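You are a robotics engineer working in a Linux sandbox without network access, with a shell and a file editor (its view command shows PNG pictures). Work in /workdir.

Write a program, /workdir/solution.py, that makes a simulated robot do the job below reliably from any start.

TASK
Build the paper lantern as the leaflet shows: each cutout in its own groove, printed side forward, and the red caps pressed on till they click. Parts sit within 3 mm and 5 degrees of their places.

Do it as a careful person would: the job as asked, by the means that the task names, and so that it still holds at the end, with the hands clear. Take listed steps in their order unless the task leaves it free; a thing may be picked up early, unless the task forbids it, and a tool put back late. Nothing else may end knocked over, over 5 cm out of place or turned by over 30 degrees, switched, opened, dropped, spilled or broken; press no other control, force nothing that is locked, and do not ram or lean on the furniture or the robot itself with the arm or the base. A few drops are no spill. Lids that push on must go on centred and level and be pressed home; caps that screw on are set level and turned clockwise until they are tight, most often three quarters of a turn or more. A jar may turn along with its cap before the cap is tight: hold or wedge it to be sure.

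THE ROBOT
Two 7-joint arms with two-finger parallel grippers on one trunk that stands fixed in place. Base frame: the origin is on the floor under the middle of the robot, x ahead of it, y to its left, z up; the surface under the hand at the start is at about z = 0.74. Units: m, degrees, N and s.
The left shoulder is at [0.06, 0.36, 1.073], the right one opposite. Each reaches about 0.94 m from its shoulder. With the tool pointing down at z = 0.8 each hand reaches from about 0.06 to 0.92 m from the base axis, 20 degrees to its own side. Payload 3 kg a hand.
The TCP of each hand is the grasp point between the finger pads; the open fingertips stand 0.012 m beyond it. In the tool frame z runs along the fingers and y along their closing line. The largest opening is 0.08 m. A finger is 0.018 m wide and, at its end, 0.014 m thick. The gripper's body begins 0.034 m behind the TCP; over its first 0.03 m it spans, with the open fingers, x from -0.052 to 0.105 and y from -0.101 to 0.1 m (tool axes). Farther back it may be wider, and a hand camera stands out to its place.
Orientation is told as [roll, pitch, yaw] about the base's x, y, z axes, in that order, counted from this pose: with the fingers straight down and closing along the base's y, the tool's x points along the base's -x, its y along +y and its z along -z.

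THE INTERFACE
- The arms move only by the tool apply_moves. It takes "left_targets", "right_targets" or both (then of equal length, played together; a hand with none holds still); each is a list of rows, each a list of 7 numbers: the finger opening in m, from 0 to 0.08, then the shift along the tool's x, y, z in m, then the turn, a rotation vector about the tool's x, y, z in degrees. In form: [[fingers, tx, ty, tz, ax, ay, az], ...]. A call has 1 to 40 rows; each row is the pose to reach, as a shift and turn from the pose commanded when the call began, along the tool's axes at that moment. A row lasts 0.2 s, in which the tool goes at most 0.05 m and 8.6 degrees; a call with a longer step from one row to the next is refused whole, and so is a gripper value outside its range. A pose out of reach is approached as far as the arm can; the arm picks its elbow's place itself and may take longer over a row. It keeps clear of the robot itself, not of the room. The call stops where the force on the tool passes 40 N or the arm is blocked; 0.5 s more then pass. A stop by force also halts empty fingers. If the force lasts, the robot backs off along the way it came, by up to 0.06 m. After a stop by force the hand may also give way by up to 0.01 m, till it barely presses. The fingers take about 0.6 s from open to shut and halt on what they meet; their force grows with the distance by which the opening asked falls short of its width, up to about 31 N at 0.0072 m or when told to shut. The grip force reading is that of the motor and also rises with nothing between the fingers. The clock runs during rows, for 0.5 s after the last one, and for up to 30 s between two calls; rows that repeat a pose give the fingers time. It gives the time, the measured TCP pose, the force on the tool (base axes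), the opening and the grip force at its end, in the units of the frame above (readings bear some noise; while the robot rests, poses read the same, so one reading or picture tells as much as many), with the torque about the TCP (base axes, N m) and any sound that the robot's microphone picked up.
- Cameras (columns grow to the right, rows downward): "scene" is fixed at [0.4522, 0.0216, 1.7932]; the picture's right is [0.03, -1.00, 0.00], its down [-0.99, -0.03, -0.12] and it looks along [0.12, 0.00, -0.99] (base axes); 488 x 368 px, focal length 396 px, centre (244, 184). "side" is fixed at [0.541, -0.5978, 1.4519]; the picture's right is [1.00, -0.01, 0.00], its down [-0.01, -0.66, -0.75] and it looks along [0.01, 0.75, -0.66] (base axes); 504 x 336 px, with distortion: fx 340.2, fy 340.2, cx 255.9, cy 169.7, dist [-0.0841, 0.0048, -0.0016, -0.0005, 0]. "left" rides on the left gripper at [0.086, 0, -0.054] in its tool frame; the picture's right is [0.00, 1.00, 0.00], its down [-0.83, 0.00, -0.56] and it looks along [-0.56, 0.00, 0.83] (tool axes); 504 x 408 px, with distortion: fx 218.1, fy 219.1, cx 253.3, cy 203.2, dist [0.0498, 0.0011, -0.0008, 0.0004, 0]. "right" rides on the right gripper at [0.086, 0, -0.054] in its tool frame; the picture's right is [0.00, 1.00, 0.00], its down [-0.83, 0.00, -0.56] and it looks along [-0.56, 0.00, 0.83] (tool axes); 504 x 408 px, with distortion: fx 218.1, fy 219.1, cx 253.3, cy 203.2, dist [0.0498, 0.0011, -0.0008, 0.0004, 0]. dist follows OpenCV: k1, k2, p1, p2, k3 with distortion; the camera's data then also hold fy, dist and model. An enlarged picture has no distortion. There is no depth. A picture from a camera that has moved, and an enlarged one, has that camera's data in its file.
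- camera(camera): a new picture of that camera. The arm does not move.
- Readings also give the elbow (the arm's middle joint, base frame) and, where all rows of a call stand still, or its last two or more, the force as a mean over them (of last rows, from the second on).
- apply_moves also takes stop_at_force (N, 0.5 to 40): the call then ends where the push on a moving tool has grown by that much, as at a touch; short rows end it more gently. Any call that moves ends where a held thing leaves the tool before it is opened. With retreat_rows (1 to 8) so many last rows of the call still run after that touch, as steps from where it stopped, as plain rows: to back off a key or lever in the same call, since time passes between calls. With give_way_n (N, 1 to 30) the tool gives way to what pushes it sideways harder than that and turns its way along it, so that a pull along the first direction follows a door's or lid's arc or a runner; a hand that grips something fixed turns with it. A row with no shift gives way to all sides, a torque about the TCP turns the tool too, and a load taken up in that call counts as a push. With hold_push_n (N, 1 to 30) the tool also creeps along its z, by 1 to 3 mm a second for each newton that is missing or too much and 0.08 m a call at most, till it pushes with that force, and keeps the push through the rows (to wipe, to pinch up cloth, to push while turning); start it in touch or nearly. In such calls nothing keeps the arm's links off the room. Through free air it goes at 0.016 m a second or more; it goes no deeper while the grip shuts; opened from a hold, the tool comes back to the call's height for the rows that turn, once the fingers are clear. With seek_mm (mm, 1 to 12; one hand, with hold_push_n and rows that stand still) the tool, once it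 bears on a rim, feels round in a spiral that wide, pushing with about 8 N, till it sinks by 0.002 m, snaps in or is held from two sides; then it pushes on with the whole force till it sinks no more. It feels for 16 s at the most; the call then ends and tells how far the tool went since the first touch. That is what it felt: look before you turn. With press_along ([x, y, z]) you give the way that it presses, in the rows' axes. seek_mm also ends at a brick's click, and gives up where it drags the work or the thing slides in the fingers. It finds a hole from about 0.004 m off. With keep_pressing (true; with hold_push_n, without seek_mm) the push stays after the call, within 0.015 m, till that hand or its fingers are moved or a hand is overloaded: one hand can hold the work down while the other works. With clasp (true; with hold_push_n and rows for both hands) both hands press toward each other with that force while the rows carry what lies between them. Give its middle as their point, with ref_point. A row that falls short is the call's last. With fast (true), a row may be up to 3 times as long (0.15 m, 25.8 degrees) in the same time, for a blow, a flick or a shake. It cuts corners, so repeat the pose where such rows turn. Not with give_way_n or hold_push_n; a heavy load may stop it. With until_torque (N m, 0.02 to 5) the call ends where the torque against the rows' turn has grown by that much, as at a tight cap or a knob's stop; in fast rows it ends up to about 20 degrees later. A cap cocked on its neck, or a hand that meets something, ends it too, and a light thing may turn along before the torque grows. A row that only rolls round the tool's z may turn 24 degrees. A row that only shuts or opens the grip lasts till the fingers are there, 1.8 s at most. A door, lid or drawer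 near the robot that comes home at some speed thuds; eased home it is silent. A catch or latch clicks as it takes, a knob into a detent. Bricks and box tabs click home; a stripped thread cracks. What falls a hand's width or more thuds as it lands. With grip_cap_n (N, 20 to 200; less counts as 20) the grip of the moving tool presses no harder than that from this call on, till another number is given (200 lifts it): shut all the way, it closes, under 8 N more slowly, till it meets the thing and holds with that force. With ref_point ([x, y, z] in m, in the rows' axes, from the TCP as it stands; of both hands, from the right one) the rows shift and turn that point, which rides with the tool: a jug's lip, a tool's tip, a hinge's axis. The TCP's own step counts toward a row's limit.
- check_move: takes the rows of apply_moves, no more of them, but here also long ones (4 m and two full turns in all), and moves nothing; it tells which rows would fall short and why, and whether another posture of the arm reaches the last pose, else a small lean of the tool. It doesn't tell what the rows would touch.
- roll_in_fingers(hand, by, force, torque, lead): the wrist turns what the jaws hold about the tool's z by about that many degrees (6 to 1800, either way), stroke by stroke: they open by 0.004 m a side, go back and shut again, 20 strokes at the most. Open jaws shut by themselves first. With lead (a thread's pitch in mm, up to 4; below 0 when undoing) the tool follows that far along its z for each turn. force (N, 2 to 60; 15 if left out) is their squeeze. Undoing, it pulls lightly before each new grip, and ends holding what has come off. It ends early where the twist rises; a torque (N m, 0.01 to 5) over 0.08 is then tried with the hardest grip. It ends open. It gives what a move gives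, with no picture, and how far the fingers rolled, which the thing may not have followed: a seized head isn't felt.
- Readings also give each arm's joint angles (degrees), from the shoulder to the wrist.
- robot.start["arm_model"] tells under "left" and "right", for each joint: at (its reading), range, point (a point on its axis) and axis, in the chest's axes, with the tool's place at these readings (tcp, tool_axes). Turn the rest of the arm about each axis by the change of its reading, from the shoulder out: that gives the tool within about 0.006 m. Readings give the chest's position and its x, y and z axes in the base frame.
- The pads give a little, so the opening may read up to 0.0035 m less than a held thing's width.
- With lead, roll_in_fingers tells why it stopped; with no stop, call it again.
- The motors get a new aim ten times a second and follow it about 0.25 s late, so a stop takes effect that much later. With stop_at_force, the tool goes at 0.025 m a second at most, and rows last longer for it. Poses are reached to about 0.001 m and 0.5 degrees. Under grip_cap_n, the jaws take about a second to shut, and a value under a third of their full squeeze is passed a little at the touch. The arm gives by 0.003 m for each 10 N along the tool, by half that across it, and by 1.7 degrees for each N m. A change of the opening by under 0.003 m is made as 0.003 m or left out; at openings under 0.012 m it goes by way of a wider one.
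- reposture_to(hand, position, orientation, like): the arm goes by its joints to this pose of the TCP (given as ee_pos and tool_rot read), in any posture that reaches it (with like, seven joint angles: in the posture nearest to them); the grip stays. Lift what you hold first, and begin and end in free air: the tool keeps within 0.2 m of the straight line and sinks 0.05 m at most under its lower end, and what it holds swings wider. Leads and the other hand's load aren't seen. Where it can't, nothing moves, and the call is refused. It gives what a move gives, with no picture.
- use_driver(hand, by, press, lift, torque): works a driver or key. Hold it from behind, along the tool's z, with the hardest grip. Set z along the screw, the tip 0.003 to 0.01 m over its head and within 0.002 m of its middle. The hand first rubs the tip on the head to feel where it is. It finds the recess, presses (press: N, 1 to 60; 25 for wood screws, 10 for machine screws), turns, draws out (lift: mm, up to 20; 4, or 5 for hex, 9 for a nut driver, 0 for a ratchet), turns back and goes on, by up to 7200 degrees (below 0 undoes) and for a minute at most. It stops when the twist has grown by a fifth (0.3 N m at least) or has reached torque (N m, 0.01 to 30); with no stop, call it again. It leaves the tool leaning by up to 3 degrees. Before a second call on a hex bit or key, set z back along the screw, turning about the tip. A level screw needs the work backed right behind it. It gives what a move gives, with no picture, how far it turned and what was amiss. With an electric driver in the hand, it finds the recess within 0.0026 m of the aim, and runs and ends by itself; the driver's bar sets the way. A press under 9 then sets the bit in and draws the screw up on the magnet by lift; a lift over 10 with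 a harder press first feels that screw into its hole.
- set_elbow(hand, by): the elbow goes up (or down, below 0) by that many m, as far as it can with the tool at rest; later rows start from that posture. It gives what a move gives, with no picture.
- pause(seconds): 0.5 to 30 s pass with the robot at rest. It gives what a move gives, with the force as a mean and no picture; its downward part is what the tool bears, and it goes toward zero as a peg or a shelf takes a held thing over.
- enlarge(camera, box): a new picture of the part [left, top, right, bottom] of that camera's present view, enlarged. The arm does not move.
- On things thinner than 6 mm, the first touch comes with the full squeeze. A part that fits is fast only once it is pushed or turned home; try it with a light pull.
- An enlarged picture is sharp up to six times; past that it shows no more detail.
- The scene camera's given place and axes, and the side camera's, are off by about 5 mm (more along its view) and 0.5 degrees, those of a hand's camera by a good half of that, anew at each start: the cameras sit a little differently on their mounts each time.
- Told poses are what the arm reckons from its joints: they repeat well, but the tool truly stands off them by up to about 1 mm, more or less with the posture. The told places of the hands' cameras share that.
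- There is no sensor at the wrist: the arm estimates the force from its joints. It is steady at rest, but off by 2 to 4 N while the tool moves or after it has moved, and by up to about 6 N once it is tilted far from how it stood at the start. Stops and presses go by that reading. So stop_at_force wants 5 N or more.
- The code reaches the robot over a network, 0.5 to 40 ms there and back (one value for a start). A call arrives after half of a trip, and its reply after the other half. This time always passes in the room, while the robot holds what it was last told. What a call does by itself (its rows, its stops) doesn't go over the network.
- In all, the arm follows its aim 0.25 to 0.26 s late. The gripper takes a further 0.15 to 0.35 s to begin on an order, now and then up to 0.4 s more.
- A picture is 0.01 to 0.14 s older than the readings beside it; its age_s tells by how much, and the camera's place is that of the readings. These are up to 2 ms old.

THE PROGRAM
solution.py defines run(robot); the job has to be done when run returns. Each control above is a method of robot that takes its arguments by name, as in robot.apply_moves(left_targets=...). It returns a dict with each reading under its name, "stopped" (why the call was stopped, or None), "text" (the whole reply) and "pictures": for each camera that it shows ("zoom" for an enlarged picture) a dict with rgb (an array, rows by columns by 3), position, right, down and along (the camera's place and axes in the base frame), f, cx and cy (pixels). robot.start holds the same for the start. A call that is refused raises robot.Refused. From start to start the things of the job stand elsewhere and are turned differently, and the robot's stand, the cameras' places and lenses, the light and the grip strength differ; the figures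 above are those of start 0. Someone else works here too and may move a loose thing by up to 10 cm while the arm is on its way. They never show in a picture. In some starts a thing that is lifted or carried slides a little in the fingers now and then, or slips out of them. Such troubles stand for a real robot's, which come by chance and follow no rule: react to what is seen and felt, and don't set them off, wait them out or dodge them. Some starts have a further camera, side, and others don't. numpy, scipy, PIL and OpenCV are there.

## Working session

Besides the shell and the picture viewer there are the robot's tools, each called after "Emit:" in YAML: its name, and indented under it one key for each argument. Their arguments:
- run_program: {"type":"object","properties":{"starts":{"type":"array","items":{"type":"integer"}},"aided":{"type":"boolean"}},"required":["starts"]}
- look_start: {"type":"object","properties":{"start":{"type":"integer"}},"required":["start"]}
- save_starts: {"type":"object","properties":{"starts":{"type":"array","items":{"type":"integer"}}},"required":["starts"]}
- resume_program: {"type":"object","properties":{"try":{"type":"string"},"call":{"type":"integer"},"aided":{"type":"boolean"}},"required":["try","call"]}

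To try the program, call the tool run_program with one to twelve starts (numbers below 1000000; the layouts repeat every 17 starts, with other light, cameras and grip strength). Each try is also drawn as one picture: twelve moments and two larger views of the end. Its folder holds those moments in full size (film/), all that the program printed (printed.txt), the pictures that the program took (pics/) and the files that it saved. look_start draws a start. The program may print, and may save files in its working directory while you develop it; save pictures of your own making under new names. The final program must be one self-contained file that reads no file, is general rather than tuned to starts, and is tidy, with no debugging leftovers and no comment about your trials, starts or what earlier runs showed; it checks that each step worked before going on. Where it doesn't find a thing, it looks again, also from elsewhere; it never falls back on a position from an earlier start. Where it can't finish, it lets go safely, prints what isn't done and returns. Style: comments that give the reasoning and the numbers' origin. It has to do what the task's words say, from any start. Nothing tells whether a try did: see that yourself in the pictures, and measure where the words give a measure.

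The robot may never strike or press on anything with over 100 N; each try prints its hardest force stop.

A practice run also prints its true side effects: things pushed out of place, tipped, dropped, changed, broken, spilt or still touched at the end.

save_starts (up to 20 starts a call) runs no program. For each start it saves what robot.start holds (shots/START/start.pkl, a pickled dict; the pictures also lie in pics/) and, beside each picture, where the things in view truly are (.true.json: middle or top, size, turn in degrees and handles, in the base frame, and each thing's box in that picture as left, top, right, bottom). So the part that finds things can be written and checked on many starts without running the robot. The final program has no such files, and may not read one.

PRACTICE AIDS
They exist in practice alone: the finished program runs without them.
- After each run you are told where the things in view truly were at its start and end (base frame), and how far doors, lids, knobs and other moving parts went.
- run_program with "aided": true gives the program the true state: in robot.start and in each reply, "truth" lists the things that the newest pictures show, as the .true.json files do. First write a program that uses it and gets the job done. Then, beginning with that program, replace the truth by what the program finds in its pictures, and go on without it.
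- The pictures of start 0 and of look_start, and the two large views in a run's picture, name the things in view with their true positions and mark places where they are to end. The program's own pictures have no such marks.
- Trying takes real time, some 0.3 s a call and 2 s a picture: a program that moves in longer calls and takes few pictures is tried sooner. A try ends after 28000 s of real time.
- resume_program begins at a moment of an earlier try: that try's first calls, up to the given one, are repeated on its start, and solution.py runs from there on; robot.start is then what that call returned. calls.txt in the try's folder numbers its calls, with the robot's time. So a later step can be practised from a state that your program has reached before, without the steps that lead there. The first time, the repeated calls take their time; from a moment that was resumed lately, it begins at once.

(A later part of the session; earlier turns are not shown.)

```bash
cd /workdir; cat src/30_vision.py src/35_search.py
```

```text
# ----------------------------------------------------------------------------------------------
# Pictures, and fitting shapes to their edges
# ----------------------------------------------------------------------------------------------

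# Where a hand's camera is told to sit (tool axes); its x is the picture's right, its z the view.
MOUNT = pose((0.086, 0.0, -0.05405), turn((0, -34.22, 0)) @ turn((0, 0, 90)))


class Body:
    """A shape with a pose: in the base frame, or in the tool frame of the hand that holds it.

    `slack` says how far a fit may move it from `prior`: three shifts (mm) and three turns
    (degrees) along its own axes."""

    def __init__(self, shape, T, slack=None, hand=None, name=""):
        self.shape, self.T, self.hand, self.name = shape, T, hand, name
        self.prior, self.slack = T, slack
        self.support = self.seen = 0.0

    def loosen(self, slack, T=None):
        self.T = self.prior = self.T if T is None else T
        self.slack = slack
        return self

    def nudge(self, step):
        self.T = self.T @ pose(step[:3], turn(np.degrees(step[3:])))


class View:
    """An undistorted picture with its camera. For a hand's camera, `mount` is a Body in the tool frame."""

    def __init__(self, picture, mount=None, blockers=()):
        self.rgb = np.asarray(picture["rgb"])[..., :3]
        self.smooth = cv2.GaussianBlur(self.rgb.astype(np.float32), (0, 0), 0.7)
        self.f, self.centre = float(picture["f"]), np.array([picture["cx"], picture["cy"]], float)
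        self.size = np.array(self.rgb.shape[1::-1])
        axes = np.column_stack([picture[k] for k in ("right", "down", "along")])
        told = pose(picture["position"], Rotation.from_matrix(axes).as_matrix())
        self.mount, self.blockers, self.tensors = mount, list(blockers), {}
        # The told pose of the tool is a Body too, so that a fit can allow for its small errors.
        self.carrier = Body(None, told @ inverse(MOUNT) if mount else told)

    @property
    def camera(self):
        return self.carrier.T @ self.mount.T if self.mount else self.carrier.T

    def place(self, body):
        """A body's pose in the base frame when the picture was taken."""
        return self.carrier.T @ body.T if body.hand else body.T

    def project(self, points):
        """Pixels and depths of points in the base frame."""
        local = apply(inverse(self.camera), points)
        depth = np.maximum(local[..., 2], 1e-3)
        return local[..., :2] / depth[..., None] * self.f + self.centre, depth

    def on_level(self, pixels, z):
        """Where the lines of sight through these pixels meet the level z."""
        flat = (np.asarray(pixels, float) - self.centre) / self.f
        rays = np.concatenate([flat, np.ones_like(flat[..., :1])], -1) @ self.camera[:3, :3].T
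        eye = self.camera[:3, 3]
        return eye + rays * ((z - eye[2]) / np.minimum(rays[..., 2], -1e-3))[..., None]

    def edge_tensor(self, blur_px):
        """Direction and (saturated) strength of the colour edges, spread over so many pixels."""
        if blur_px not in self.tensors:
            gx, gy = (cv2.Sobel(self.smooth, cv2.CV_32F, *d) / 8 for d in ((1, 0), (0, 1)))
            tensor = np.dstack([(gx * gx).sum(2), (gx * gy).sum(2), (gy * gy).sum(2)])
            tensor /= tensor[..., :1] + tensor[..., 2:] + 10.0 ** 2
            self.tensors[blur_px] = cv2.GaussianBlur(tensor, (0, 0), blur_px)
        return self.tensors[blur_px]

    def inside(self, pixels, margin=3):
        return np.all((pixels > margin) & (pixels < self.size - 1 - margin), -1)

    def visible(self, points, others=(), grow=1.0 * MM, own=None):
        """Which points (of the body `own`) lie in the picture, behind neither the hand nor other bodies."""
        shown = self.inside(self.project(points)[0])
        for body in dict.fromkeys(b for b in [*self.blockers, *others] if b is not own):
            into = inverse(self.place(body))
            shown[shown] = ~body.shape.hides(apply(into, self.camera[:3, 3]), apply(into, points[shown]), grow)
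        return shown


def sample(image, pixels):
    """Bilinear look-up at an array of (column, row)."""
    flat = pixels.reshape(-1, 2).astype(np.float32)
    count = len(flat)
    flat = np.resize(flat, (count // 1024 + 1, 1024, 2))
    values = cv2.remap(image, flat, None, cv2.INTER_LINEAR, borderMode=cv2.BORDER_REPLICATE)
    return values.reshape((-1,) + image.shape[2:])[:count].reshape(pixels.shape[:-1] + image.shape[2:])


class Outline:
    """The points on a body's edges that a view should show, and where it does show edges near them."""

    def __init__(self, view, body, others, spacing_px=7.0, grow=1.0 * MM):
        self.view, self.body = view, body
        T, shape = view.place(body), body.shape
        points, edge = shape.outline(apply(inverse(T), view.camera[:3, 3]), spacing_px / view.f)
        shown = view.visible(apply(T, points), others, grow, body)
        self.points, self.edge = points[shown], edge[shown]
        self.tangents = unit(shape.b[self.edge] - shape.a[self.edge])

    def in_picture(self):
        T = self.view.place(self.body)
        pixels, depth = self.view.project(apply(T, self.points))
        ahead = self.view.project(apply(T, self.points + 1e-4 * self.tangents))[0]
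        along = unit(ahead - pixels)
        return pixels, depth, along, along[:, ::-1] * (1, -1)

    def measure(self, reach):
        """Look across each point, up to `reach` (m; 2.5 px at least), for a step in colour."""
        pixels, depth, along, self.normals = self.in_picture()
        span = np.clip(reach * self.view.f / depth, 2.5, 40)
        steps = np.arange(-np.ceil(span.max()) - 2, np.ceil(span.max()) + 2.1, 0.5)
        grid = pixels[:, None] + steps[:, None] * self.normals[:, None]
        profile = sum(sample(self.view.smooth, grid + k * along[:, None]) for k in (-2, -1, 0, 1, 2)) / 5
        slope = np.linalg.norm(profile[:, 2:] - profile[:, :-2], axis=2)    # levels per pixel
        left, mid, right, steps = slope[:, :-2], slope[:, 1:-1], slope[:, 2:], steps[2:-2]
        peak = (mid >= left) & (mid > right) & (np.abs(steps) <= span[:, None])
        merit = peak * np.sqrt(np.minimum(mid, 40)) * np.exp(-0.7 * (steps / span[:, None]) ** 2)
        i, j = np.arange(len(pixels)), merit.argmax(1)
        bend = np.minimum(left[i, j] - 2 * mid[i, j] + right[i, j], -1e-6)
        offset = steps[j] + 0.25 * np.clip((left[i, j] - right[i, j]) / bend, -1, 1)
        self.found = pixels + offset[:, None] * self.normals
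        # Grain alone gives slopes of up to about 2 levels a pixel; from 8 on an edge is beyond doubt.
        self.quality = np.clip((mid[i, j] - 2) / 6, 0, 1) * peak[i, j]
        # Points on one edge share their errors, so a long edge counts as no more than four.
        self.share = np.minimum(1, 4 / np.bincount(self.edge)[self.edge])

    def residuals(self):
        """Distances (m) from the edges found, their noise, the points, and d(distance)/d(point)."""
        view = self.view
        points = apply(view.place(self.body), self.points)
        pixels, depth = view.project(points)
        slant = np.sum(self.normals * (pixels - view.centre), 1) / view.f
        gradient = np.c_[self.normals, -slant] @ view.camera[:3, :3].T
        scale = depth / view.f
        noise = np.hypot(0.4 * scale, 0.12 * MM)    # 0.4 px in the picture, 0.12 mm in the shapes
        return np.sum(self.normals * (pixels - self.found), 1) * scale, noise, points, gradient


def solve(outlines, free, reach):
    """One robust Gauss-Newton step on the poses of the free bodies."""
    column = {id(b): slice(6 * i, 6 * i + 6) for i, b in enumerate(free)}
    H, g = np.zeros((6 * len(free),) * 2), np.zeros(6 * len(free))
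    for body in free:
        slack = np.r_[np.array(body.slack[:3]) * MM, np.radians(body.slack[3:])]
        off = inverse(body.prior) @ body.T
        H[column[id(body)], column[id(body)]] += np.diag(slack ** -2)
        g[column[id(body)]] += np.r_[off[:3, 3], np.radians(rotvec(off))] / slack ** 2
    for o in outlines:
        r, noise, points, gradient = o.residuals()
        movers = [(o.body, o.view.place(o.body), 1), (o.view.mount, o.view.camera, -1)]
        if not o.body.hand:
            movers.append((o.view.carrier, o.view.carrier.T, -1))
        J = np.zeros((len(r), len(g)))
        for body, T, sign in movers:
            if id(body) in column:
                J[:, column[id(body)]] = sign * np.c_[gradient @ T[:3, :3],
                                                      np.cross(points - T[:3, 3], gradient) @ T[:3, :3]]
        weight = o.quality * o.share / noise ** 2 / (1 + (r / np.maximum(2 * noise, reach / 2)) ** 2) ** 2
        H += J.T @ (J * weight[:, None])
        g += J.T @ (weight * r)
    step = -np.linalg.solve(H, g)
    for body in free:
        body.nudge(step[column[id(body)]])


def fit(views, bodies, others=(), reaches=(4, 2, 1, 0.5), also_free=()):
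    """Move the bodies onto the edges in the views, looking ever less far (mm).

    Each body's `support` is then the part of its visible outline that lies on an edge."""
    free = [b for b in [*bodies, *also_free] if b.slack is not None]
    outlines = []
    for reach in np.array(reaches) * MM:
        outlines = [Outline(v, b, [*bodies, *others], grow=min(reach, 1.5 * MM)) for v in views for b in bodies]
        outlines = [o for o in outlines if len(o.points)]
        for o in outlines:
            o.measure(reach)
        for _ in range(3):
            solve(outlines, free, reach)
    for body in bodies:
        hits = [np.zeros(0)]
        for o in outlines:
            if o.body is body:
                r, noise = o.residuals()[:2]
                hits.append((np.abs(r) < 2.5 * noise) & (o.quality > 0.15))
        hits = np.concatenate(hits)
        body.seen, body.support = len(hits), hits.sum() / max(len(hits), 1)
    return outlines


def edge_scores(view, body, moves, blur, others=()):
    """How well the body's outline lies on edges after each of many small moves (4 x 4, its own axes)."""
    outline = Outline(view, body, others, spacing_px=10.0)
    if len(outline.points) < 8:
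        return np.zeros(len(moves))
    _, depth, _, normals = outline.in_picture()
    nx, ny = normals.T
    blur_px = max(1.0, round(2 * blur * MM * view.f / np.median(depth)) / 2)
    placed = view.place(body) @ moves
    pixels = view.project(outline.points @ placed[:, :3, :3].transpose(0, 2, 1) + placed[:, None, :3, 3])[0]
    xx, xy, yy = np.moveaxis(sample(view.edge_tensor(blur_px), pixels), -1, 0)
    across = xx * nx * nx + 2 * xy * nx * ny + yy * ny * ny
    # An edge along the outline counts for it, one across it (clutter) against it.
    # Long edges count with the root of their length, so that short ones are heard too.
    weight = np.bincount(outline.edge)[outline.edge] ** -0.5
    return ((1.5 * across - 0.5 * (xx + yy)) * view.inside(pixels)) @ weight / weight.sum()


def grid_moves(x=(0,), y=(0,), z=(0,), about_x=(0,), about_y=(0,), about_z=(0,), pivot=(0, 0, 0)):
    """All combinations of these shifts (mm) and turns (degrees, about the pivot), as poses."""
    grid = np.array(list(itertools.product(x, y, z, about_x, about_y, about_z)), float)
    moves = np.tile(np.eye(4), (len(grid), 1, 1))
    moves[:, :3, :3] = Rotation.from_rotvec(grid[:, 3:], degrees=True).as_matrix()
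    moves[:, :3, 3] = grid[:, :3] * MM + pivot - moves[:, :3, :3] @ np.asarray(pivot, float)
    return moves


def spread(limit, step):
    return np.arange(-round(limit / step), round(limit / step) + 1) * step


def snap(views, body, moves, blur, others=()):
    """Make the one of these moves after which the body fits the views best, give or take `blur` mm."""
    scores = sum(edge_scores(v, body, moves, blur, others) for v in views)
    body.T = body.T @ moves[scores.argmax()]
    return scores.max() / len(views)

class PlanView:
    """Pictures redrawn as from straight above, for finding a shape wherever and however it is turned."""

    CELL, CORNER, CELLS = 2 * MM, np.array([0.25, -0.6]), (400, 640)    # what the two arms reach

    def __init__(self, views):
        self.views, self.spectra = views, {}
        self.places = self.CORNER + np.stack(np.indices(self.CELLS), -1) * self.CELL

    def redrawn(self, view, z):
        """The picture as if all of it lay at the level z, and which cells it covers."""
        points = np.dstack([self.places, np.full(self.CELLS, z)])
        pixels = view.project(points)[0]
        coarse = view.visible(points[2::4, 2::4].reshape(-1, 3), grow=3 * MM).reshape(np.array(self.CELLS) // 4)
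        return sample(view.smooth, pixels), np.kron(ndimage.binary_erosion(coarse), np.ones((4, 4), bool))

    def spectrum(self, z):
        """Edges at the level z, as complex numbers of twice their direction: so both sides of a
        line agree, and edges that cross (the mat's grid, clutter) cancel."""
        key = round(z / MM)
        if key not in self.spectra:
            field, count = 0, 0.5
            for view in self.views:
                image, covered = self.redrawn(view, z)
                g = (cv2.Sobel(image, cv2.CV_32F, 0, 1) + 1j * cv2.Sobel(image, cv2.CV_32F, 1, 0)) / 8
                field = field + covered * (g * g).sum(2) / ((np.abs(g) ** 2).sum(2) + 10.0 ** 2)
                count = count + covered
            self.spectra[key] = fft.fft2(ndimage.gaussian_filter(field / count, 1.3).astype(np.complex64))
        return self.spectra[key]

    def search(self, shape, z, yaws, count):
        """The upright poses at which the shape's level rims lie best on edges, best first."""
        rim = shape.sharp & (np.abs(shape.a[:, 2] - shape.b[:, 2]) < 1e-6) & (
            np.maximum(shape.n1[:, 2], shape.n2[:, 2]) > 0.9)
        a, b = shape.a[rim], shape.b[rim]
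        counts = np.ceil(np.linalg.norm(b - a, axis=1) / self.CELL).astype(int)
        along = np.concatenate([(np.arange(c) + 0.5) / c for c in counts])
        steps = np.repeat(b - a, counts, axis=0)
        points = np.repeat(a, counts, axis=0) + along[:, None] * steps
        normals = -np.exp(2j * np.arctan2(steps[:, 1], steps[:, 0]))
        weights = np.linalg.norm(steps, axis=1) / np.repeat(counts, counts)
        levels = np.round(points[:, 2], 4)
        best, best_yaw = np.full(self.CELLS, -1.0), np.zeros(self.CELLS)
        for yaw in yaws:
            cells = np.round(apply(upright(0, 0, 0, yaw), points)[:, :2] / self.CELL).astype(int)
            product = 0
            for level in np.unique(levels):
                here, template = levels == level, np.zeros(self.CELLS, np.complex64)
                np.add.at(template, tuple(cells[here].T), (weights * normals)[here] * np.exp(2j * np.radians(yaw)))
                product = product + self.spectrum(z + level) * np.conj(fft.fft2(template))
            score = fft.ifft2(product).real / weights.sum()
            best_yaw[score > best], best = yaw, np.maximum(best, score)
        peaks = np.argwhere(best == ndimage.maximum_filter(best, 9))
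        peaks = sorted(map(tuple, peaks), key=lambda cell: -best[cell])[:count]
        return [upright(*self.places[cell], z, best_yaw[cell]) for cell in peaks]
```

```bash
cd /workdir; cat src/40_arm.py src/45_kinds.py src/50_bench.py
```

```text
# ----------------------------------------------------------------------------------------------
# One arm: reach, moves, grip and camera
# ----------------------------------------------------------------------------------------------

# From robot.start["arm_model"]: shoulder to elbow, elbow to wrist, and the wrist's place,
# which is so far behind the TCP and so far off the tool's axis.
UPPER_ARM, FOREARM, WRIST_BEHIND, WRIST_ASIDE = 0.3266, 0.3928, 0.207, 0.088
FOREARM_KINK = 12.1    # degrees between the forearm's roll axis and the line from elbow to wrist
WIDE_OPEN = 0.08


class Trouble(Exception):
    """A step didn't work and may be tried again. `lost` is the body that has to be found anew, if any."""

    def __init__(self, message, lost=None):
        super().__init__(message)
        self.lost = lost


class Hand:
    def __init__(self, robot, side):
        self.robot, self.side = robot, side
        self.sign = 1 if side == "left" else -1
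        model, self.lens = robot.start["arm_model"][side], robot.start["pictures"][side]
        self.shoulder = np.add(model["point"][0], robot.start["chest position"])
        self.roll_range = model["range"][6]
        self.mount = Body(None, MOUNT, (3, 3, 3, 0.4, 0.4, 0.4))    # the camera's stated error
        self.base = np.eye(4)    # brings this arm's told poses into line with the other's
        self.reply = robot.start
        self.opening = min(self.width, WIDE_OPEN)
        self.held, self.took_at, self.clicks = None, None, 0
        self.offset = np.eye(4)    # from the readings to the poses that the pictures tell
        self.T = self.reading()
        self.sync(View(self.lens, self.mount))

    @property
    def width(self):
        return self.reply[self.side + "_width"]

    @property
    def wound_up(self):
        """Straight moves let the first and third joints creep against each other, till the elbow sticks out."""
        first, _, third = self.reply[self.side + "_joint angles"][:3]
        return max(abs(first), abs(third)) > 85

    def reading(self):
        R = Rotation.from_euler("xyz", self.reply[self.side + "_tool_rot"], degrees=True).as_matrix()
        return pose(self.reply[self.side + "_ee_pos"] + self.offset[:3, 3], R @ FINGERS_DOWN @ self.offset[:3, :3])

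    def sync(self, view):
        """Things are measured from the poses that the pictures tell, so bring the readings into line with those."""
        seen = view.carrier.T
        self.T = pose(self.T[:3, 3] + seen[:3, 3] - self.reading()[:3, 3], seen[:3, :3])
        self.offset = np.eye(4)
        told = self.reading()
        self.offset = pose(seen[:3, 3] - told[:3, 3], told[:3, :3].T @ seen[:3, :3])

    def spare_reach(self, T):
        """By how much (m) the arm could stretch further at this pose."""
        local = T[:3, :3].T @ (T[:3, 3] - self.shoulder) - (0, 0, WRIST_BEHIND)
        return UPPER_ARM + FOREARM - np.hypot(np.hypot(*local[:2]) - WRIST_ASIDE, local[2])

    def posture(self, T):
        """With the elbow up: the wrist's place, its bend, and how far its roll is from an end (degrees)."""
        z = T[:3, 2]
        flange = T[:3, 3] - WRIST_BEHIND * z
        forearm = flange - self.shoulder
        for _ in range(4):
            aside = unit(forearm - z * (forearm @ z))
            wrist = flange - WRIST_ASIDE * aside
            line = wrist - self.shoulder
            span = np.linalg.norm(line)
            cosine = (span ** 2 + FOREARM ** 2 - UPPER_ARM ** 2) / (2 * span * FOREARM)
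            dip = np.arccos(np.clip(cosine, -1, 1)) + np.radians(FOREARM_KINK)
            line /= span
            forearm = np.cos(dip) * line - np.sin(dip) * unit(UP - line * line[2])
        roll = self.sign * np.degrees(np.arctan2(-aside @ T[:3, 1], -aside @ T[:3, 0]))
        low, high = self.roll_range
        return wrist, angle_between(forearm, z), (high - low) / 2 - abs(wrap(roll - (low + high) / 2))

    def strain(self, T):
        """A cost that grows as the arm nears full stretch, the end of its roll or a straight wrist."""
        spare = self.spare_reach(T) / MM
        if spare < 1.5:
            return np.inf
        _, bend, roll = self.posture(T)
        if roll < 4 or bend < 12:
            return np.inf
        return 0.2 * max(0, 20 - spare) + 0.1 * max(0, 30 - roll) + 0.1 * max(0, 30 - bend) + (165 - roll) / 200

    def within_reach(self, T, spare=1 * MM):
        """The pose, drawn in level toward the shoulder if the arm is too short for it."""
        for _ in range(4):
            lack = spare - self.spare_reach(T)
            if lack > 0:
                T = shifted(T, lack * unit((self.shoulder - T[:3, 3]) * (1, 1, 0)))
        return T

    def twist(self, T):
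        """The tool's turn about its own axis, counted so that it never wraps within the wrist's range."""
        level = swing(T[:3, 2], -UP) @ T[:3, :3] @ FINGERS_DOWN
        toward = T[:3, 3] - self.shoulder
        middle = np.degrees(np.arctan2(toward[1], toward[0])) + self.sign * np.mean(self.roll_range)
        return middle + wrap(heading(level) - middle)

    def line(self, A, B, step=0.04):
        """Poses from A (left out) to B: a straight line, turning the way that the wrist can."""
        (ta, tb), za = (self.twist(A), self.twist(B)), A[:3, 2]
        if gap(A, B)[1] < 20:
            tb = ta + wrap(tb - ta)
        lean = rotvec(swing(za, B[:3, 2]))
        count = int(max(gap(A, B)[0] / step, (abs(tb - ta) + 1.5 * np.linalg.norm(lean)) / 8)) + 1
        return [pose(A[:3, 3] + t * (B[:3, 3] - A[:3, 3]),
                     swing(-UP, turn(t * lean) @ za) @ turn((0, 0, ta + t * (tb - ta))) @ FINGERS_DOWN)
                for t in np.arange(1, count + 1) / count]

    def play(self, poses, **options):
        """One call of apply_moves. False if it was stopped or fell short."""
        back = inverse(self.T)
        rows = [[float(v) for v in (self.opening, *(back @ T)[:3, 3], *rotvec(back @ T))] for T in poses]
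        try:
            self.reply = self.robot.apply_moves(**{self.side + "_targets": rows}, **options)
        except self.robot.Refused as refusal:
            raise Trouble(f"a move was refused ({refusal})")
        arrived = not self.reply["stopped"] and "out of reach" not in self.reply["text"]
        self.clicks += any(sound in str(self.reply.get("heard")) for sound in ("snap", "click"))
        # Each call misses its aim by a fresh 0.3 mm or so, while the next one's rows count from the aim.
        # So after a short move the aim is the better guess of where they start, after a long one the reading.
        miss = poses[-1][:3, 3] - self.reading()[:3, 3]
        trust = max(0.0, 0.75 - gap(self.T, poses[-1])[0] / 0.2) * (arrived and np.linalg.norm(miss) < 2 * MM)
        self.T = shifted(self.reading(), trust * miss)
        self.check_load()
        return arrived

    def reposture(self, T, like):
        """Go to the pose by the joints, into the posture nearest to these angles. False if the arm can't."""
        orientation = Rotation.from_matrix(T[:3, :3] @ FINGERS_DOWN).as_euler("xyz", degrees=True)
        try:
            self.reply = self.robot.reposture_to(hand=self.side, position=T[:3, 3].tolist(),
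                                                 orientation=orientation.tolist(), like=[float(a) for a in like])
        except self.robot.Refused:
            return False
        self.T = self.reading()
        self.check_load()
        return not self.reply["stopped"]

    def check_load(self):
        if self.held and (self.width < self.held.kind.width * MM / 2 - 1 * MM or "left the tool" in self.reply["text"]):
            part = self.forget_load()
            raise Trouble(f"the {part.name} slipped out of the fingers", part)

    def forget_load(self):
        part, self.held = self.held, None
        part.T, part.hand = self.T @ part.T, None
        return part

    def move(self, goal, step=0.04, rest=0, **options):
        """Go straight to the goal and rest there for so many rows. False if it didn't get there."""
        poses = [self.within_reach(T) for T in self.line(self.T, goal, step) + [goal] * rest]
        size = 20 if gap(self.T, goal)[1] > 20 or len(poses) > 40 else 40    # 20 rows turn by 160 degrees at most
        return all(self.play(poses[i:i + size], **options) for i in range(0, len(poses), size))

    def set_opening(self, opening, **options):
        self.opening = opening
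        self.play([self.T], **options)

    def look(self, points=None, margin=12):
        """A picture from where the hand is, enlarged to just hold these points (base frame)."""
        lens = self.lens
        size = np.array(lens["rgb"].shape[1::-1], float)
        low, high = np.zeros(2), size
        if points is not None:
            local = apply(inverse(self.T @ self.mount.T), points)
            flat = np.clip(local[:, :2] / np.maximum(local[:, 2:], 0.01), -1.3, 1.3)
            flat *= 1 + lens.get("dist", [0])[0] * np.sum(flat ** 2, 1, keepdims=True)
            pixels = np.clip(flat * lens["f"] + (lens["cx"], lens["cy"]), 0, size)
            # Past six times, enlarging adds no detail.
            part = size * np.clip(np.max((np.ptp(pixels, axis=0) + 2 * margin) / size), 1 / 6, 1)
            low = np.clip((pixels.min(0) + pixels.max(0) - part) / 2, 0, size - part)
            high = low + part
        reply = self.robot.enlarge(camera=self.side, box=[int(round(v)) for v in (*low, *high)])
        gripper = Body(gripper_shape(round(self.width / 2 / MM * 4) / 4), np.eye(4), hand=self)
        view = View(reply["pictures"]["zoom"], self.mount, [gripper] + [self.held] * bool(self.held))
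        view.carrier.T = self.base @ view.carrier.T
        self.sync(view)
        return view


class Room:
    """A map of how high things stand. Nothing on the table overhangs, so where a hand is clear of
    this map, so is its way straight up."""

    CELL, CORNER, CELLS = 2 * MM, np.array([0.0, -0.8]), (650, 850)
    MARGINS = (2, 4, 8, 14)    # mm

    def __init__(self, bodies, table):
        heights = np.full(self.CELLS, table, np.float32)
        pieces = [apply(body.T, solid.corners) for body in bodies for solid in body.shape.solids]
        for corners in sorted(pieces, key=lambda c: c[:, 2].max()):
            cells = np.round((corners[:, 1::-1] - self.CORNER[::-1]) / self.CELL * 16).astype(np.int32)
            cv2.fillConvexPoly(heights, cv2.convexHull(cells), float(corners[:, 2].max()), shift=4)
        self.grown = [cv2.dilate(heights, cv2.getStructuringElement(cv2.MORPH_ELLIPSE, (m + 1, m + 1)))
                      for m in self.MARGINS]

    def margin(self, points, loose):
        """The widest of the margins (mm) that the points keep. Those not `loose` (fingertips, a
        part being set down) are meant to come close to what is under them."""
        cells = np.clip(np.round((points[:, :2] - self.CORNER) / self.CELL).astype(int), 0, np.array(self.CELLS) - 1)
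        kept = 0
        for margin, heights in zip(self.MARGINS, self.grown):
            if np.any(points[:, 2] - np.where(loose, margin, 0.5) * MM < heights[cells[:, 0], cells[:, 1]]):
                break
            kept = margin
        return kept

    def clearance(self, hand, T, opening, carrying=False):
        """The margin that a hand keeps at a pose: with its wrist and, on its way, with its load."""
        own = hand_skin(round(opening / 2 / MM))
        if carrying and hand.held:
            own = np.vstack([own, apply(hand.held.T, hand.held.shape.skin)])
        points = np.vstack([apply(T, own), hand.posture(T)[0] + WRIST_BALL])
        return self.margin(points, np.r_[carrying | (own[:, 2] < 0), np.ones(len(WRIST_BALL), bool)])


WRIST_BALL = lathe([(25, -68), (55, -45), (72, 0)], sides=16).skin(8 * MM)


@functools.lru_cache(maxsize=None)
def hand_skin(half):
    return np.vstack([gripper_shape(half).skin, HAND_REST.skin])

# ----------------------------------------------------------------------------------------------
# How each kind of part is held
# ----------------------------------------------------------------------------------------------

def tool_at(x, z, spin, lean):
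    """The tool's pose in a part's axes. It leans about its closing line; above 0 lifts the camera."""
    return pose((x * MM, 0, z * MM), turn((0, 0, spin)) @ FINGERS_DOWN @ turn((0, lean, 0)))


def tip_depth(lean):
    """How far (mm) the lowest corner of a fingertip, which is 18 wide, lies under the TCP."""
    return FINGERTIP * np.cos(np.radians(lean)) + 9 * abs(np.sin(np.radians(lean)))


def spins(step):
    return [(upright(0, 0, 0, a), 0.0) for a in range(0, 360, step)]


@dataclasses.dataclass(eq=False)
class Kind:
    shape: Shape
    width: float        # mm between the pads
    room: float         # mm more than that are opened to take it
    grips: list         # (tool's pose in the part's axes, cost)
    turns: list         # (pose, cost): how else the part may be thought to stand when it is taken
    entry: float        # mm above its seat at which it meets the frame
    slack: tuple        # how far a close look may correct its pose (see Body)


def card_grips():
    """By the top bar, the TCP 3 mm under the edge. The camera lies in the card's plane and sees
    its lower corner only from beyond its end, so the hand goes toward one end."""
    grips = []
    for side, offset, lean in itertools.product((0, 180), (15, 25, 35, 45, 55, 0, -15, -30, -45), spread(24, 8)):
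        G = upright(0, 0, 0, side) @ tool_at(-offset, CARD_HEIGHT - 15 + tip_depth(lean), 0, lean)
        blind = abs((G @ MOUNT)[0, 3]) < (CARD_HALF + 15) * MM
        grips.append((G, 0.08 * abs(offset - 15) + 0.15 * abs(lean) + 12 * blind))
    return grips


# A card can rock by 2.5 degrees in its stand's slot. Taking it rocked gains 5 mm of reach a degree.
ROCKED = [(pose(rotation=turn((a, 0, 0))), 0.8 * abs(a)) for a in (0, -1.2, 1.2, -2.4, 2.4)]
CARDS = Kind(CARD, 2.06, 20, card_grips(), ROCKED, WALL_TOP - FLOOR, (2, 2, 1, 1.5, 0.5, 1))
# The fingertips stay 2.5 mm above a ring's rim, 2 mm above the roof's plate, 2.5 mm above a cap's foot.
TEALIGHTS = Kind(TEALIGHT, 36.9, 14, [(tool_at(0, 8.5 + tip_depth(a), 0, a), 0.1 * abs(a)) for a in spread(32, 8)],
                 spins(10), RING_TOP - FLOOR, (2, 2, 2, 5, 5, 0.01))
ROOFS = Kind(ROOF, 26, 16, [(tool_at(0, 9 + tip_depth(a), spin, a), 0.2 * abs(a) + 3 * abs(np.cos(np.radians(spin))))
                            for a in spread(16, 8) for spin in range(0, 180, 15)],
             spins(180), PIN_TOP - WALL_TOP, (2, 2, 2, 2, 2, 2))
CAPS = Kind(CAP, 18, 12, [(tool_at(0, 2.5 + tip_depth(a), 0, a), 0.3 * abs(a)) for a in spread(24, 6)],
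            spins(10), PIN_TOP - WALL_TOP - ROOF_PLATE, (2, 2, 1, 1, 1, 0.01))


class Part(Body):
    """A thing to be built in. `seat` is its pose in the frame's axes once it is;
    `slot` is a card's pose in the axes of its `stand` till it is taken."""

    def __init__(self, kind, T, name):
        super().__init__(kind.shape, T, kind.slack, name=name)
        self.kind, self.seat, self.stand, self.slot = kind, None, None, None
        self.shown = self.clicked = False


# ----------------------------------------------------------------------------------------------
# What stands where, and moving the hands safely above it
# ----------------------------------------------------------------------------------------------

ON_MAT = TABLE + MAT_HEIGHT * MM
SAFE_HEIGHT = ON_MAT + (WALL_TOP + 30 + 15) * MM    # 15 mm over the finished lantern's knob
FLAT = (4, 4, 1.5, 0.3, 0.3, 2)    # slack of a thing that stands level
POSTURE = (0.3, 0.3, 0.3, 0.05, 0.05, 0.05)    # slack of a told pose of the tool
TOUCH = 8.0    # N; the force reading drifts by up to 6


def eye_pose(eye, yaw, pitch=0.0):
    """The tool's pose that puts its camera at `eye`; at pitch 0 that looks 34 degrees ahead of straight down."""
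    R = turn((0, 0, yaw)) @ turn((0, pitch, 0)) @ FINGERS_DOWN
    return pose(eye - R @ MOUNT[:3, 3], R)


class Bench:
    def __init__(self, robot):
        self.hands = self.left, self.right = [Hand(robot, side) for side in ("left", "right")]
        self.mat = self.frame = self.keep_out = None
        self.stands, self.parts = [], []

    def other(self, hand):
        return self.left if hand is self.right else self.right

    def bodies(self, *without):
        """All that is known to stand on the table."""
        known = [self.mat, self.keep_out, self.frame, *self.stands, *self.parts]
        return [b for b in known if b and not b.hand and b not in without]

    def room(self, *without):
        return Room(self.bodies(*without), TABLE)

    def riders(self, body):
        """The parts that sit in the frame, or in a stand."""
        return [p for p in self.parts if not p.hand and (p.stand is body or body is self.frame and p.seat is not None)]

    def raised(self, hand, T, spare=0.0):
        """The pose, lifted till the hand and its load pass over everything."""
        points = hand_skin(round(WIDE_OPEN / 2 / MM))
        if hand.held:
            points = np.vstack([points, apply(hand.held.T, hand.held.shape.bounds)])
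        return shifted(T, UP * max(0.0, SAFE_HEIGHT + spare - apply(T, points)[:, 2].min()))

    def rise(self, hand, spare=0.0):
        top = self.raised(hand, hand.T, spare)
        if gap(hand.T, top)[0] > 2 * MM and not hand.move(top, step=0.025) and hand.reply["stopped"]:
            raise Trouble(f"the {hand.side} hand was stopped on its way up")

    def travel(self, hand, goal, alone=True):
        """Up, and over to above the goal. The other hand first gets out of the way."""
        if alone:
            self.park(self.other(hand))
        if hand.wound_up:
            self.park(hand)
        self.rise(hand)
        if not hand.move(self.raised(hand, goal), rest=2) and hand.reply["stopped"]:
            raise Trouble(f"the {hand.side} hand was stopped on its way")

    def park(self, hand):
        """High up in front of its own shoulder. Going by the joints brings the elbow back to the top;
        the tool may sink by 50 mm on such a way."""
        home = pose(hand.shoulder + (0.29, 0.05 * hand.sign, 0.03), FINGERS_DOWN)
        if gap(hand.T, home)[0] > 0.02 or hand.wound_up:
            self.rise(hand, 0.05)
            if not hand.reposture(home, like=(0, -50, 0, 155, 0, 75, 0)):
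                hand.move(home)

    def look_at(self, body, slant=20, yaws=range(-80, 81, 20), hands=None, distance=0.28, through=None):
        """A close picture of a body, `slant` degrees off straight down, from where it shows best."""
        corners = apply(body.T, body.shape.bounds)
        samples = apply(body.T, body.shape.skin[::max(1, len(body.shape.skin) // 40)]) + 2 * MM * UP
        options = []
        for hand, yaw in itertools.product(hands or [h for h in self.hands if not h.held], yaws):
            eye = corners.mean(0) + turn((0, 0, yaw)) @ turn((0, -slant, 0)) @ UP * distance
            T = hand.within_reach(self.raised(hand, eye_pose(eye, yaw)), 5 * MM)
            seen_from = (T @ MOUNT)[:3, 3]
            hidden = np.zeros(len(samples), bool)
            for other in self.bodies(through or body, self.mat, *self.riders(through or body)):
                into = inverse(other.T)
                hidden |= other.shape.hides(apply(into, seen_from), apply(into, samples), 2 * MM)
            cost = hand.strain(T) + 30 * hidden.mean() + 100 * np.linalg.norm(seen_from - eye)
            options.append((cost + 3 * gap(hand.T, T)[0], hand, T))
        cost, hand, T = min(options, key=lambda option: option[0])
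        if cost == np.inf:
            raise Trouble(f"no camera gets a view of the {body.name}")
        self.travel(hand, T)
        return hand.look(corners, margin=14)

    def put(self, body, T):
        """Note a new pose of a body. What sits in it goes along."""
        for part in self.riders(body):
            part.T = T @ inverse(body.T) @ part.T
        body.T = T

    def refit(self, views, body, reach=0.0, slack=None, enough=0.65):
        """Correct a standing body's pose from pictures, searching `reach` mm around; True if it is there."""
        others, twin = self.bodies(body), Body(body.shape, body.T, name=body.name)
        if getattr(body, "stand", None):
            # Seen edge-on, a card is a few thin lines. Its slot holds the foot, so only its lean is open.
            twin.T, slack, reaches = body.stand.T @ body.slot, (2, 0.4, 1, 1.5, 0.3, 0.4), (1, 0.6, 0.4)
            snap(views[-1:], twin, grid_moves(spread(4, 1), about_x=spread(4, 0.25)), 0.3, others)
        else:
            turns = np.abs(body.shape.bounds[:, :2]).max() > 0.05    # the small parts are round
            coarse, fine = spread(reach, 1.5), spread(1.5, 0.5)
            snap(views[-1:], twin, grid_moves(coarse, coarse, about_z=spread(reach / 4 * turns, 1)), 0.9, others)
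            snap(views[-1:], twin, grid_moves(fine, fine, about_z=spread(0.8 * turns, 0.4)), 0.3, others)
            reaches = (1, 0.6, 0.4) if body.shape is CARD else (2.5, 1.5, 0.8, 0.4)
        # The last picture counts as it is told; those from other postures may be off by a little.
        apart = [v.carrier.loosen(POSTURE) for v in views if gap(v.carrier.T, views[-1].carrier.T)[0] > 5 * MM]
        if twin.loosen(slack or body.slack).slack is FLAT:
            twin.prior = upright(*twin.T[:3, 3], heading(twin.T))
        fit(views, [twin], others, reaches, apart)
        found = twin.support > enough and twin.seen >= 12
        if found:
            self.put(body, twin.T)
        return found
```

```bash
cd /workdir; cat src/55_finder.py
```

```text
# ----------------------------------------------------------------------------------------------
# Finding the things
# ----------------------------------------------------------------------------------------------

# Shares of red and green in each card's colour.
CARD_COLOURS = {"diffuser": (0.36, 0.34), "star": (0.52, 0.39), "mountain": (0.19, 0.34), "forest": (0.14, 0.46),
                "village": (0.69, 0.19), "fir": (0.24, 0.48), "gate": (0.50, 0.34)}
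# Camera places (hand, x, y) that cover the arms' reach; the later ones look behind tall things.
STATIONS = (("right", 0.58, -0.33), ("left", 0.58, 0.36), ("right", 0.55, -0.05), ("left", 0.62, 0.10),
            ("right", 0.66, -0.45), ("left", 0.66, 0.50), ("right", 0.40, -0.20), ("left", 0.40, 0.25))


class Finder:
    def __init__(self, bench):
        self.bench = bench

    def overviews(self):
        """Views from high above: from three stations first, then from one more each time."""
        views = []
        for side, x, y in STATIONS:
            hand = getattr(self.bench, side)
            self.bench.travel(hand, eye_pose(np.array([x, y, TABLE + 0.45]), 0, 17))
            views.append(hand.look())
            if len(views) >= 3:
                yield views

    def survey(self):
        """Find all that isn't known, looking from further stations while something is missing."""
        bench = self.bench
        for views in self.overviews():
            if not bench.frame:
                self.find_frame(PlanView(views))
                if not bench.frame:
                    continue
                self.calibrate()
            plan = PlanView(views)
            if not bench.mat:
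                self.find_mat(plan)
            self.find_stands(plan)
            self.find_loose(plan)
            if not self.missing():
                return
        raise Trouble("not found: " + ", ".join(self.missing()))

    def missing(self):
        names = [b.name for b in self.bench.parts] + [b.name for b in (self.bench.frame, self.bench.mat) if b]
        wanted = ("frame", "mat", "roof", "tealight", "tealight", "cap", "cap", *CARD_ORDER)
        return list((collections.Counter(wanted) - collections.Counter(names)).elements())

    def frame_in(self, view, T):
        """The frame as one picture has it, near this pose. The camera may be 10 mm off where it is told to sit."""
        frame = Body(FRAME, T, name="frame")
        snap([view], frame, grid_moves(spread(16, 2), spread(16, 2), spread(8, 4), about_z=spread(3, 3)), 1.2)
        snap([view], frame, grid_moves(spread(3, 1), spread(3, 1), spread(4, 2), about_z=spread(2, 1)), 0.5)
        frame.outlines = fit([view], [frame.loosen((6, 6, 5, 1, 1, 3))], reaches=(2.5, 1.5, 0.8, 0.4))
        return frame

    def find_frame(self, plan):
        for T in plan.search(FRAME, ON_MAT, range(0, 360, 4), 3):
            frame = self.frame_in(self.bench.look_at(Body(FRAME, T, name="frame"), distance=0.32), T)
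            if frame.support > 0.65:
                self.bench.frame = frame
                return

    def calibrate(self):
        """Find how the cameras truly sit on the hands: so that the frame stands in one place
        from whichever side it is seen, and the fingers where they are."""
        bench, frame = self.bench, self.bench.frame
        marks = Body(finger_marks(WIDE_OPEN / 2 / MM), np.eye(4), hand=True)
        seen_at = {}
        for hand in sorted(bench.hands, key=lambda h: gap(h.T, frame.T)[0]):
            own = Body(FRAME, upright(*frame.T[:2, 3], ON_MAT, heading(frame.T)), (9, 9, 2, 0.4, 0.4, 3))
            toward = frame.T[:3, 3] - hand.shoulder
            yaws = np.degrees(np.arctan2(toward[1], toward[0])) + np.array([0, -80, 80])
            views = [bench.look_at(frame, 25, yaw + spread(10, 10), [hand], 0.30) for yaw in yaws]
            fingers = hand.look(apply(hand.T, marks.shape.bounds))
            fingers.blockers = []
            free = [hand.mount] + [v.carrier.loosen(POSTURE) for v in views]
            for _ in range(3):    # a picture that misled in one round is set right by the better camera of the next
                outlines = [self.frame_in(view, own.T).outlines[0] for view in views]
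                for outline in outlines:
                    outline.body = own
                for reach in (30, 15, 8, 4, 2):
                    solve(outlines, [own, *free], reach * MM)
                fit([*views, fingers], [own, marks], reaches=(3, 2, 1, 0.5), also_free=free)
                if own.support > 0.85 and marks.support > 0.6:
                    break
            seen_at[hand] = own.T
        # Each arm stands off its told poses by its own millimetre or so. Let them meet in the middle.
        middle = np.mean([T[:3, 3] for T in seen_at.values()], 0)
        for hand, T in seen_at.items():
            hand.base = pose(middle - T[:3, 3])
            frame.loosen(FLAT, hand.base @ T)

    def find_mat(self, plan):
        bench = self.bench
        mat = Body(MAT, plan.search(MAT, TABLE, np.arange(0, 180, 1.5), 1)[0], (8, 8, 1, 0.1, 0.1, 2), name="mat")
        fit(plan.views, [mat], bench.bodies(), (6, 3, 2))
        if mat.support > 0.5:
            # The leaflet stands 25 mm behind the mat and leans back by 20 degrees. Keep out of all that strip.
            away = upright(*mat.T[:3, 3], heading(mat.T) + 180 * (mat.T[0, 1] < 0))
            steps = [box(-500, 500, 180 + 0.36 * z, 400, 0, z + 10, False) for z in range(0, 260, 10)]
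            bench.mat, bench.keep_out = mat, Body(Shape(steps), away)

    def find_stands(self, plan):
        bench = self.bench
        if len(bench.stands) == 2:
            return
        loaded = {n: joined([(STANDS[n], np.eye(4))] + [(CARD, T) for T in slot_places(n)]) for n in STANDS}
        tried = [s.T for s in bench.stands]
        for T in plan.search(loaded[3], ON_MAT, range(0, 180, 3), 40):
            if len(bench.stands) == 2 or len(tried) == 5:
                break
            if any(gap(T, other)[0] < 0.12 for other in tried) or not self.is_free(T):
                continue
            tried.append(T)
            T = T @ upright(0, 0, 0, 180 * (T[0, 1] < 0))    # its y away from the robot
            view = bench.look_at(Body(loaded[4], T, name="stand"), 38, [heading(T) + 90])
            for count in (4, 3):    # three slots would fit a part of four
                if self.read_stand(view, Body(loaded[count], T), count):
                    break
        if len(bench.stands) == 2:
            cards = [p for p in bench.parts if p.kind is CARDS]
            distances = np.linalg.norm([[c.colour - CARD_COLOURS[n] for n in CARD_ORDER] for c in cards], axis=2)
            for i, j in zip(*linear_sum_assignment(distances ** 2)):
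                cards[i].name = CARD_ORDER[j]

    def read_stand(self, view, whole, count):
        """Fit a stand and its cards, and note each card's colour and printed side."""
        bench = self.bench
        for _ in range(2):
            snap([view], whole, grid_moves(spread(8, 2), spread(64, 2), about_z=spread(1.5, 1.5)), 1.2, bench.bodies())
        stand = Body(STANDS[count], whole.T, FLAT, name="stand")
        cards = [Part(CARDS, whole.T @ T, "card") for T in slot_places(count)]
        for card in cards:
            snap([view], card, grid_moves(about_x=spread(4, 0.4)), 0.5, [stand, *cards])
            card.loosen((3, 1.5, 1, 3, 0.3, 1)).stand = stand
        fit([view], [stand, *cards], bench.bodies(), (3, 2, 1, 0.5))
        if min(b.support for b in [stand, *cards]) < 0.7:
            return False
        x, z = np.meshgrid(np.arange(-70, 70, 0.3), np.arange(CARD_HEIGHT - 7.5, CARD_HEIGHT - 1.5, 0.3))
        for card in cards:
            bar = sample(view.smooth, view.project(apply(card.T, np.dstack([x, 0 * x - 1, z]) * MM))[0])
            colour, light = np.median(bar, (0, 1)), bar.mean(2)
            card.colour = colour[:2] / colour.sum()
            # The print's snow stands out of the top bar by 14 % or more, the grain of a blank face by 3 %.
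            card.blank = np.percentile(light - ndimage.median_filter(light, 15), 99.5) < 0.06 * light.mean()
        # The palest card may be the diffuser, which is blank on both sides. It counts as facing like the others.
        palest = min(cards, key=lambda card: np.ptp([*card.colour, 1 - card.colour.sum()]))
        if np.linalg.norm(palest.colour - CARD_COLOURS["diffuser"]) < 0.07:
            palest.blank = np.mean([card.blank for card in cards if card is not palest]) > 0.5
        for card, slot in zip(cards, slot_places(count)):
            card.slot = slot @ upright(0, 0, 0, 180 * card.blank)
            card.loosen(CARDS.slack, card.T @ upright(0, 0, 0, 180 * card.blank))
        bench.stands.append(stand)
        bench.parts += cards
        return True

    def find_again(self, body):
        """Look for a thing that has been moved or dropped."""
        bench = self.bench
        if body is bench.frame or body in bench.stands:
            self.follow(body)
        elif body.kind is CARDS:
            for views in self.overviews():
                break
            raise Lost
        else:
            bench.parts.remove(body)
            self.survey()

    def follow(self, body):
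        """Find the frame or a stand, with what sits in it, near where it was."""
        bench, was = self.bench, body.T
        whole = joined([(b.shape, inverse(was) @ b.T) for b in [body, *bench.riders(body)]])
        for views in self.overviews():
            places = PlanView(views).search(whole, ON_MAT, heading(was) + spread(60, 3), 30)
            for T in [T for T in places if gap(T, was)[0] < 0.16][:3]:
                bench.put(body, T)
                view = bench.look_at(Body(whole, T, name=body.name), 30, distance=0.32, through=body)
                twin = Body(whole, T)
                snap([view], twin, grid_moves(spread(14, 2), spread(14, 2), about_z=spread(3, 1.5)), 1.2, bench.bodies(body, *bench.riders(body)))
                bench.put(body, twin.T)
                if bench.refit([view], body, 3, FLAT):
                    return
            bench.put(body, was)
        raise Trouble(f"the {body.name} can't be found")

    def is_free(self, T):
        """Whether no known thing, bar the mat, stands at this place."""
        return self.bench.room().margin(np.array([[*T[:2, 3], ON_MAT + 3 * MM]]), False) > 0

    def floor_under(self, T):
        on_mat = self.bench.mat and MAT.solids[0].outside(apply(inverse(self.bench.mat.T), [*T[:2, 3], TABLE + MM])) < 0
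        return ON_MAT if on_mat else TABLE

    def red_spots(self, plan):
        """Places of red spots of a cap's size, the reddest first."""
        spots = []
        for view in plan.views:
            image, covered = plan.redrawn(view, ON_MAT + 8 * MM)
            r, g, b = np.moveaxis(image, -1, 0)
            redness = (r - 2 * g + b) / (r + 10) * (r > b) * covered    # 0.7 for a cap, about 0 for wood
            count, _, stats, centres = cv2.connectedComponentsWithStats((redness > 0.3).astype(np.uint8))
            for area, centre in zip(stats[1:, cv2.CC_STAT_AREA] * (plan.CELL / MM) ** 2, centres[1:, ::-1]):
                top = np.r_[plan.CORNER + centre * plan.CELL, ON_MAT + 8 * MM]
                if 60 < area < 700 and view.visible(top[None], self.bench.bodies(self.bench.mat))[0]:
                    spots.append((abs(area - 330), upright(*top)))
        return [T for _, T in sorted(spots, key=lambda spot: spot[0])]

    def find_loose(self, plan):
        """The roof, tealights and caps. Each candidate has to bear a close look."""
        bench = self.bench
        for kind, name in ((ROOFS, "roof"), (TEALIGHTS, "tealight"), (CAPS, "cap")):
            if name not in self.missing():
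                continue
            if kind is CAPS:
                places = self.red_spots(plan)
            elif kind is ROOFS:
                places = plan.search(ROOF, ON_MAT - 3 * MM, range(0, 180, 4), 12)
            else:
                places = plan.search(Shape(lines=circle(0, 0, 20, 18.5)), ON_MAT - 3 * MM, [0], 12)
            tried = []
            for T in places:
                if name not in self.missing() or len(tried) == 4:
                    break
                if self.is_free(T) and all(gap(T, other)[0] > 0.015 for other in tried):
                    tried.append(T)
                    part = Part(kind, upright(*T[:2, 3], self.floor_under(T), heading(T)), name)
                    if self.examine(part):
                        bench.parts.append(part)

    def examine(self, part):
        """Look closely at a loose part from two sides. It may lie aslant on the mat's edge."""
        bench = self.bench
        slack = {ROOFS: (4, 4, 4, 4, 4, 2), TEALIGHTS: (4, 4, 4, 15, 15, 0.01), CAPS: (4, 4, 4, 3, 3, 0.01)}[part.kind]
        first = bench.look_at(part, 20, distance=0.24)
        if part.kind is not CAPS:
            tilts = spread(4, 2) if part.kind is ROOFS else spread(24, 8)
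            moves = grid_moves(spread(10, 2), spread(10, 2), spread(4, 4), about_x=tilts, about_y=tilts)
            snap([first], part, moves, 1.5, bench.bodies())
        if not bench.refit([first], part, 10, slack):
            return False
        yaw = heading(first.carrier.T @ pose(rotation=FINGERS_DOWN))
        second = bench.look_at(part, 25, [yaw + a for a in (-120, -90, -60, 60, 90, 120)], distance=0.24)
        fit([first, second], [part.loosen(slack)], bench.bodies(), (5, 4))
        found = bench.refit([first, second], part, 0, slack)
        part.loosen(part.kind.slack)
        return found
```

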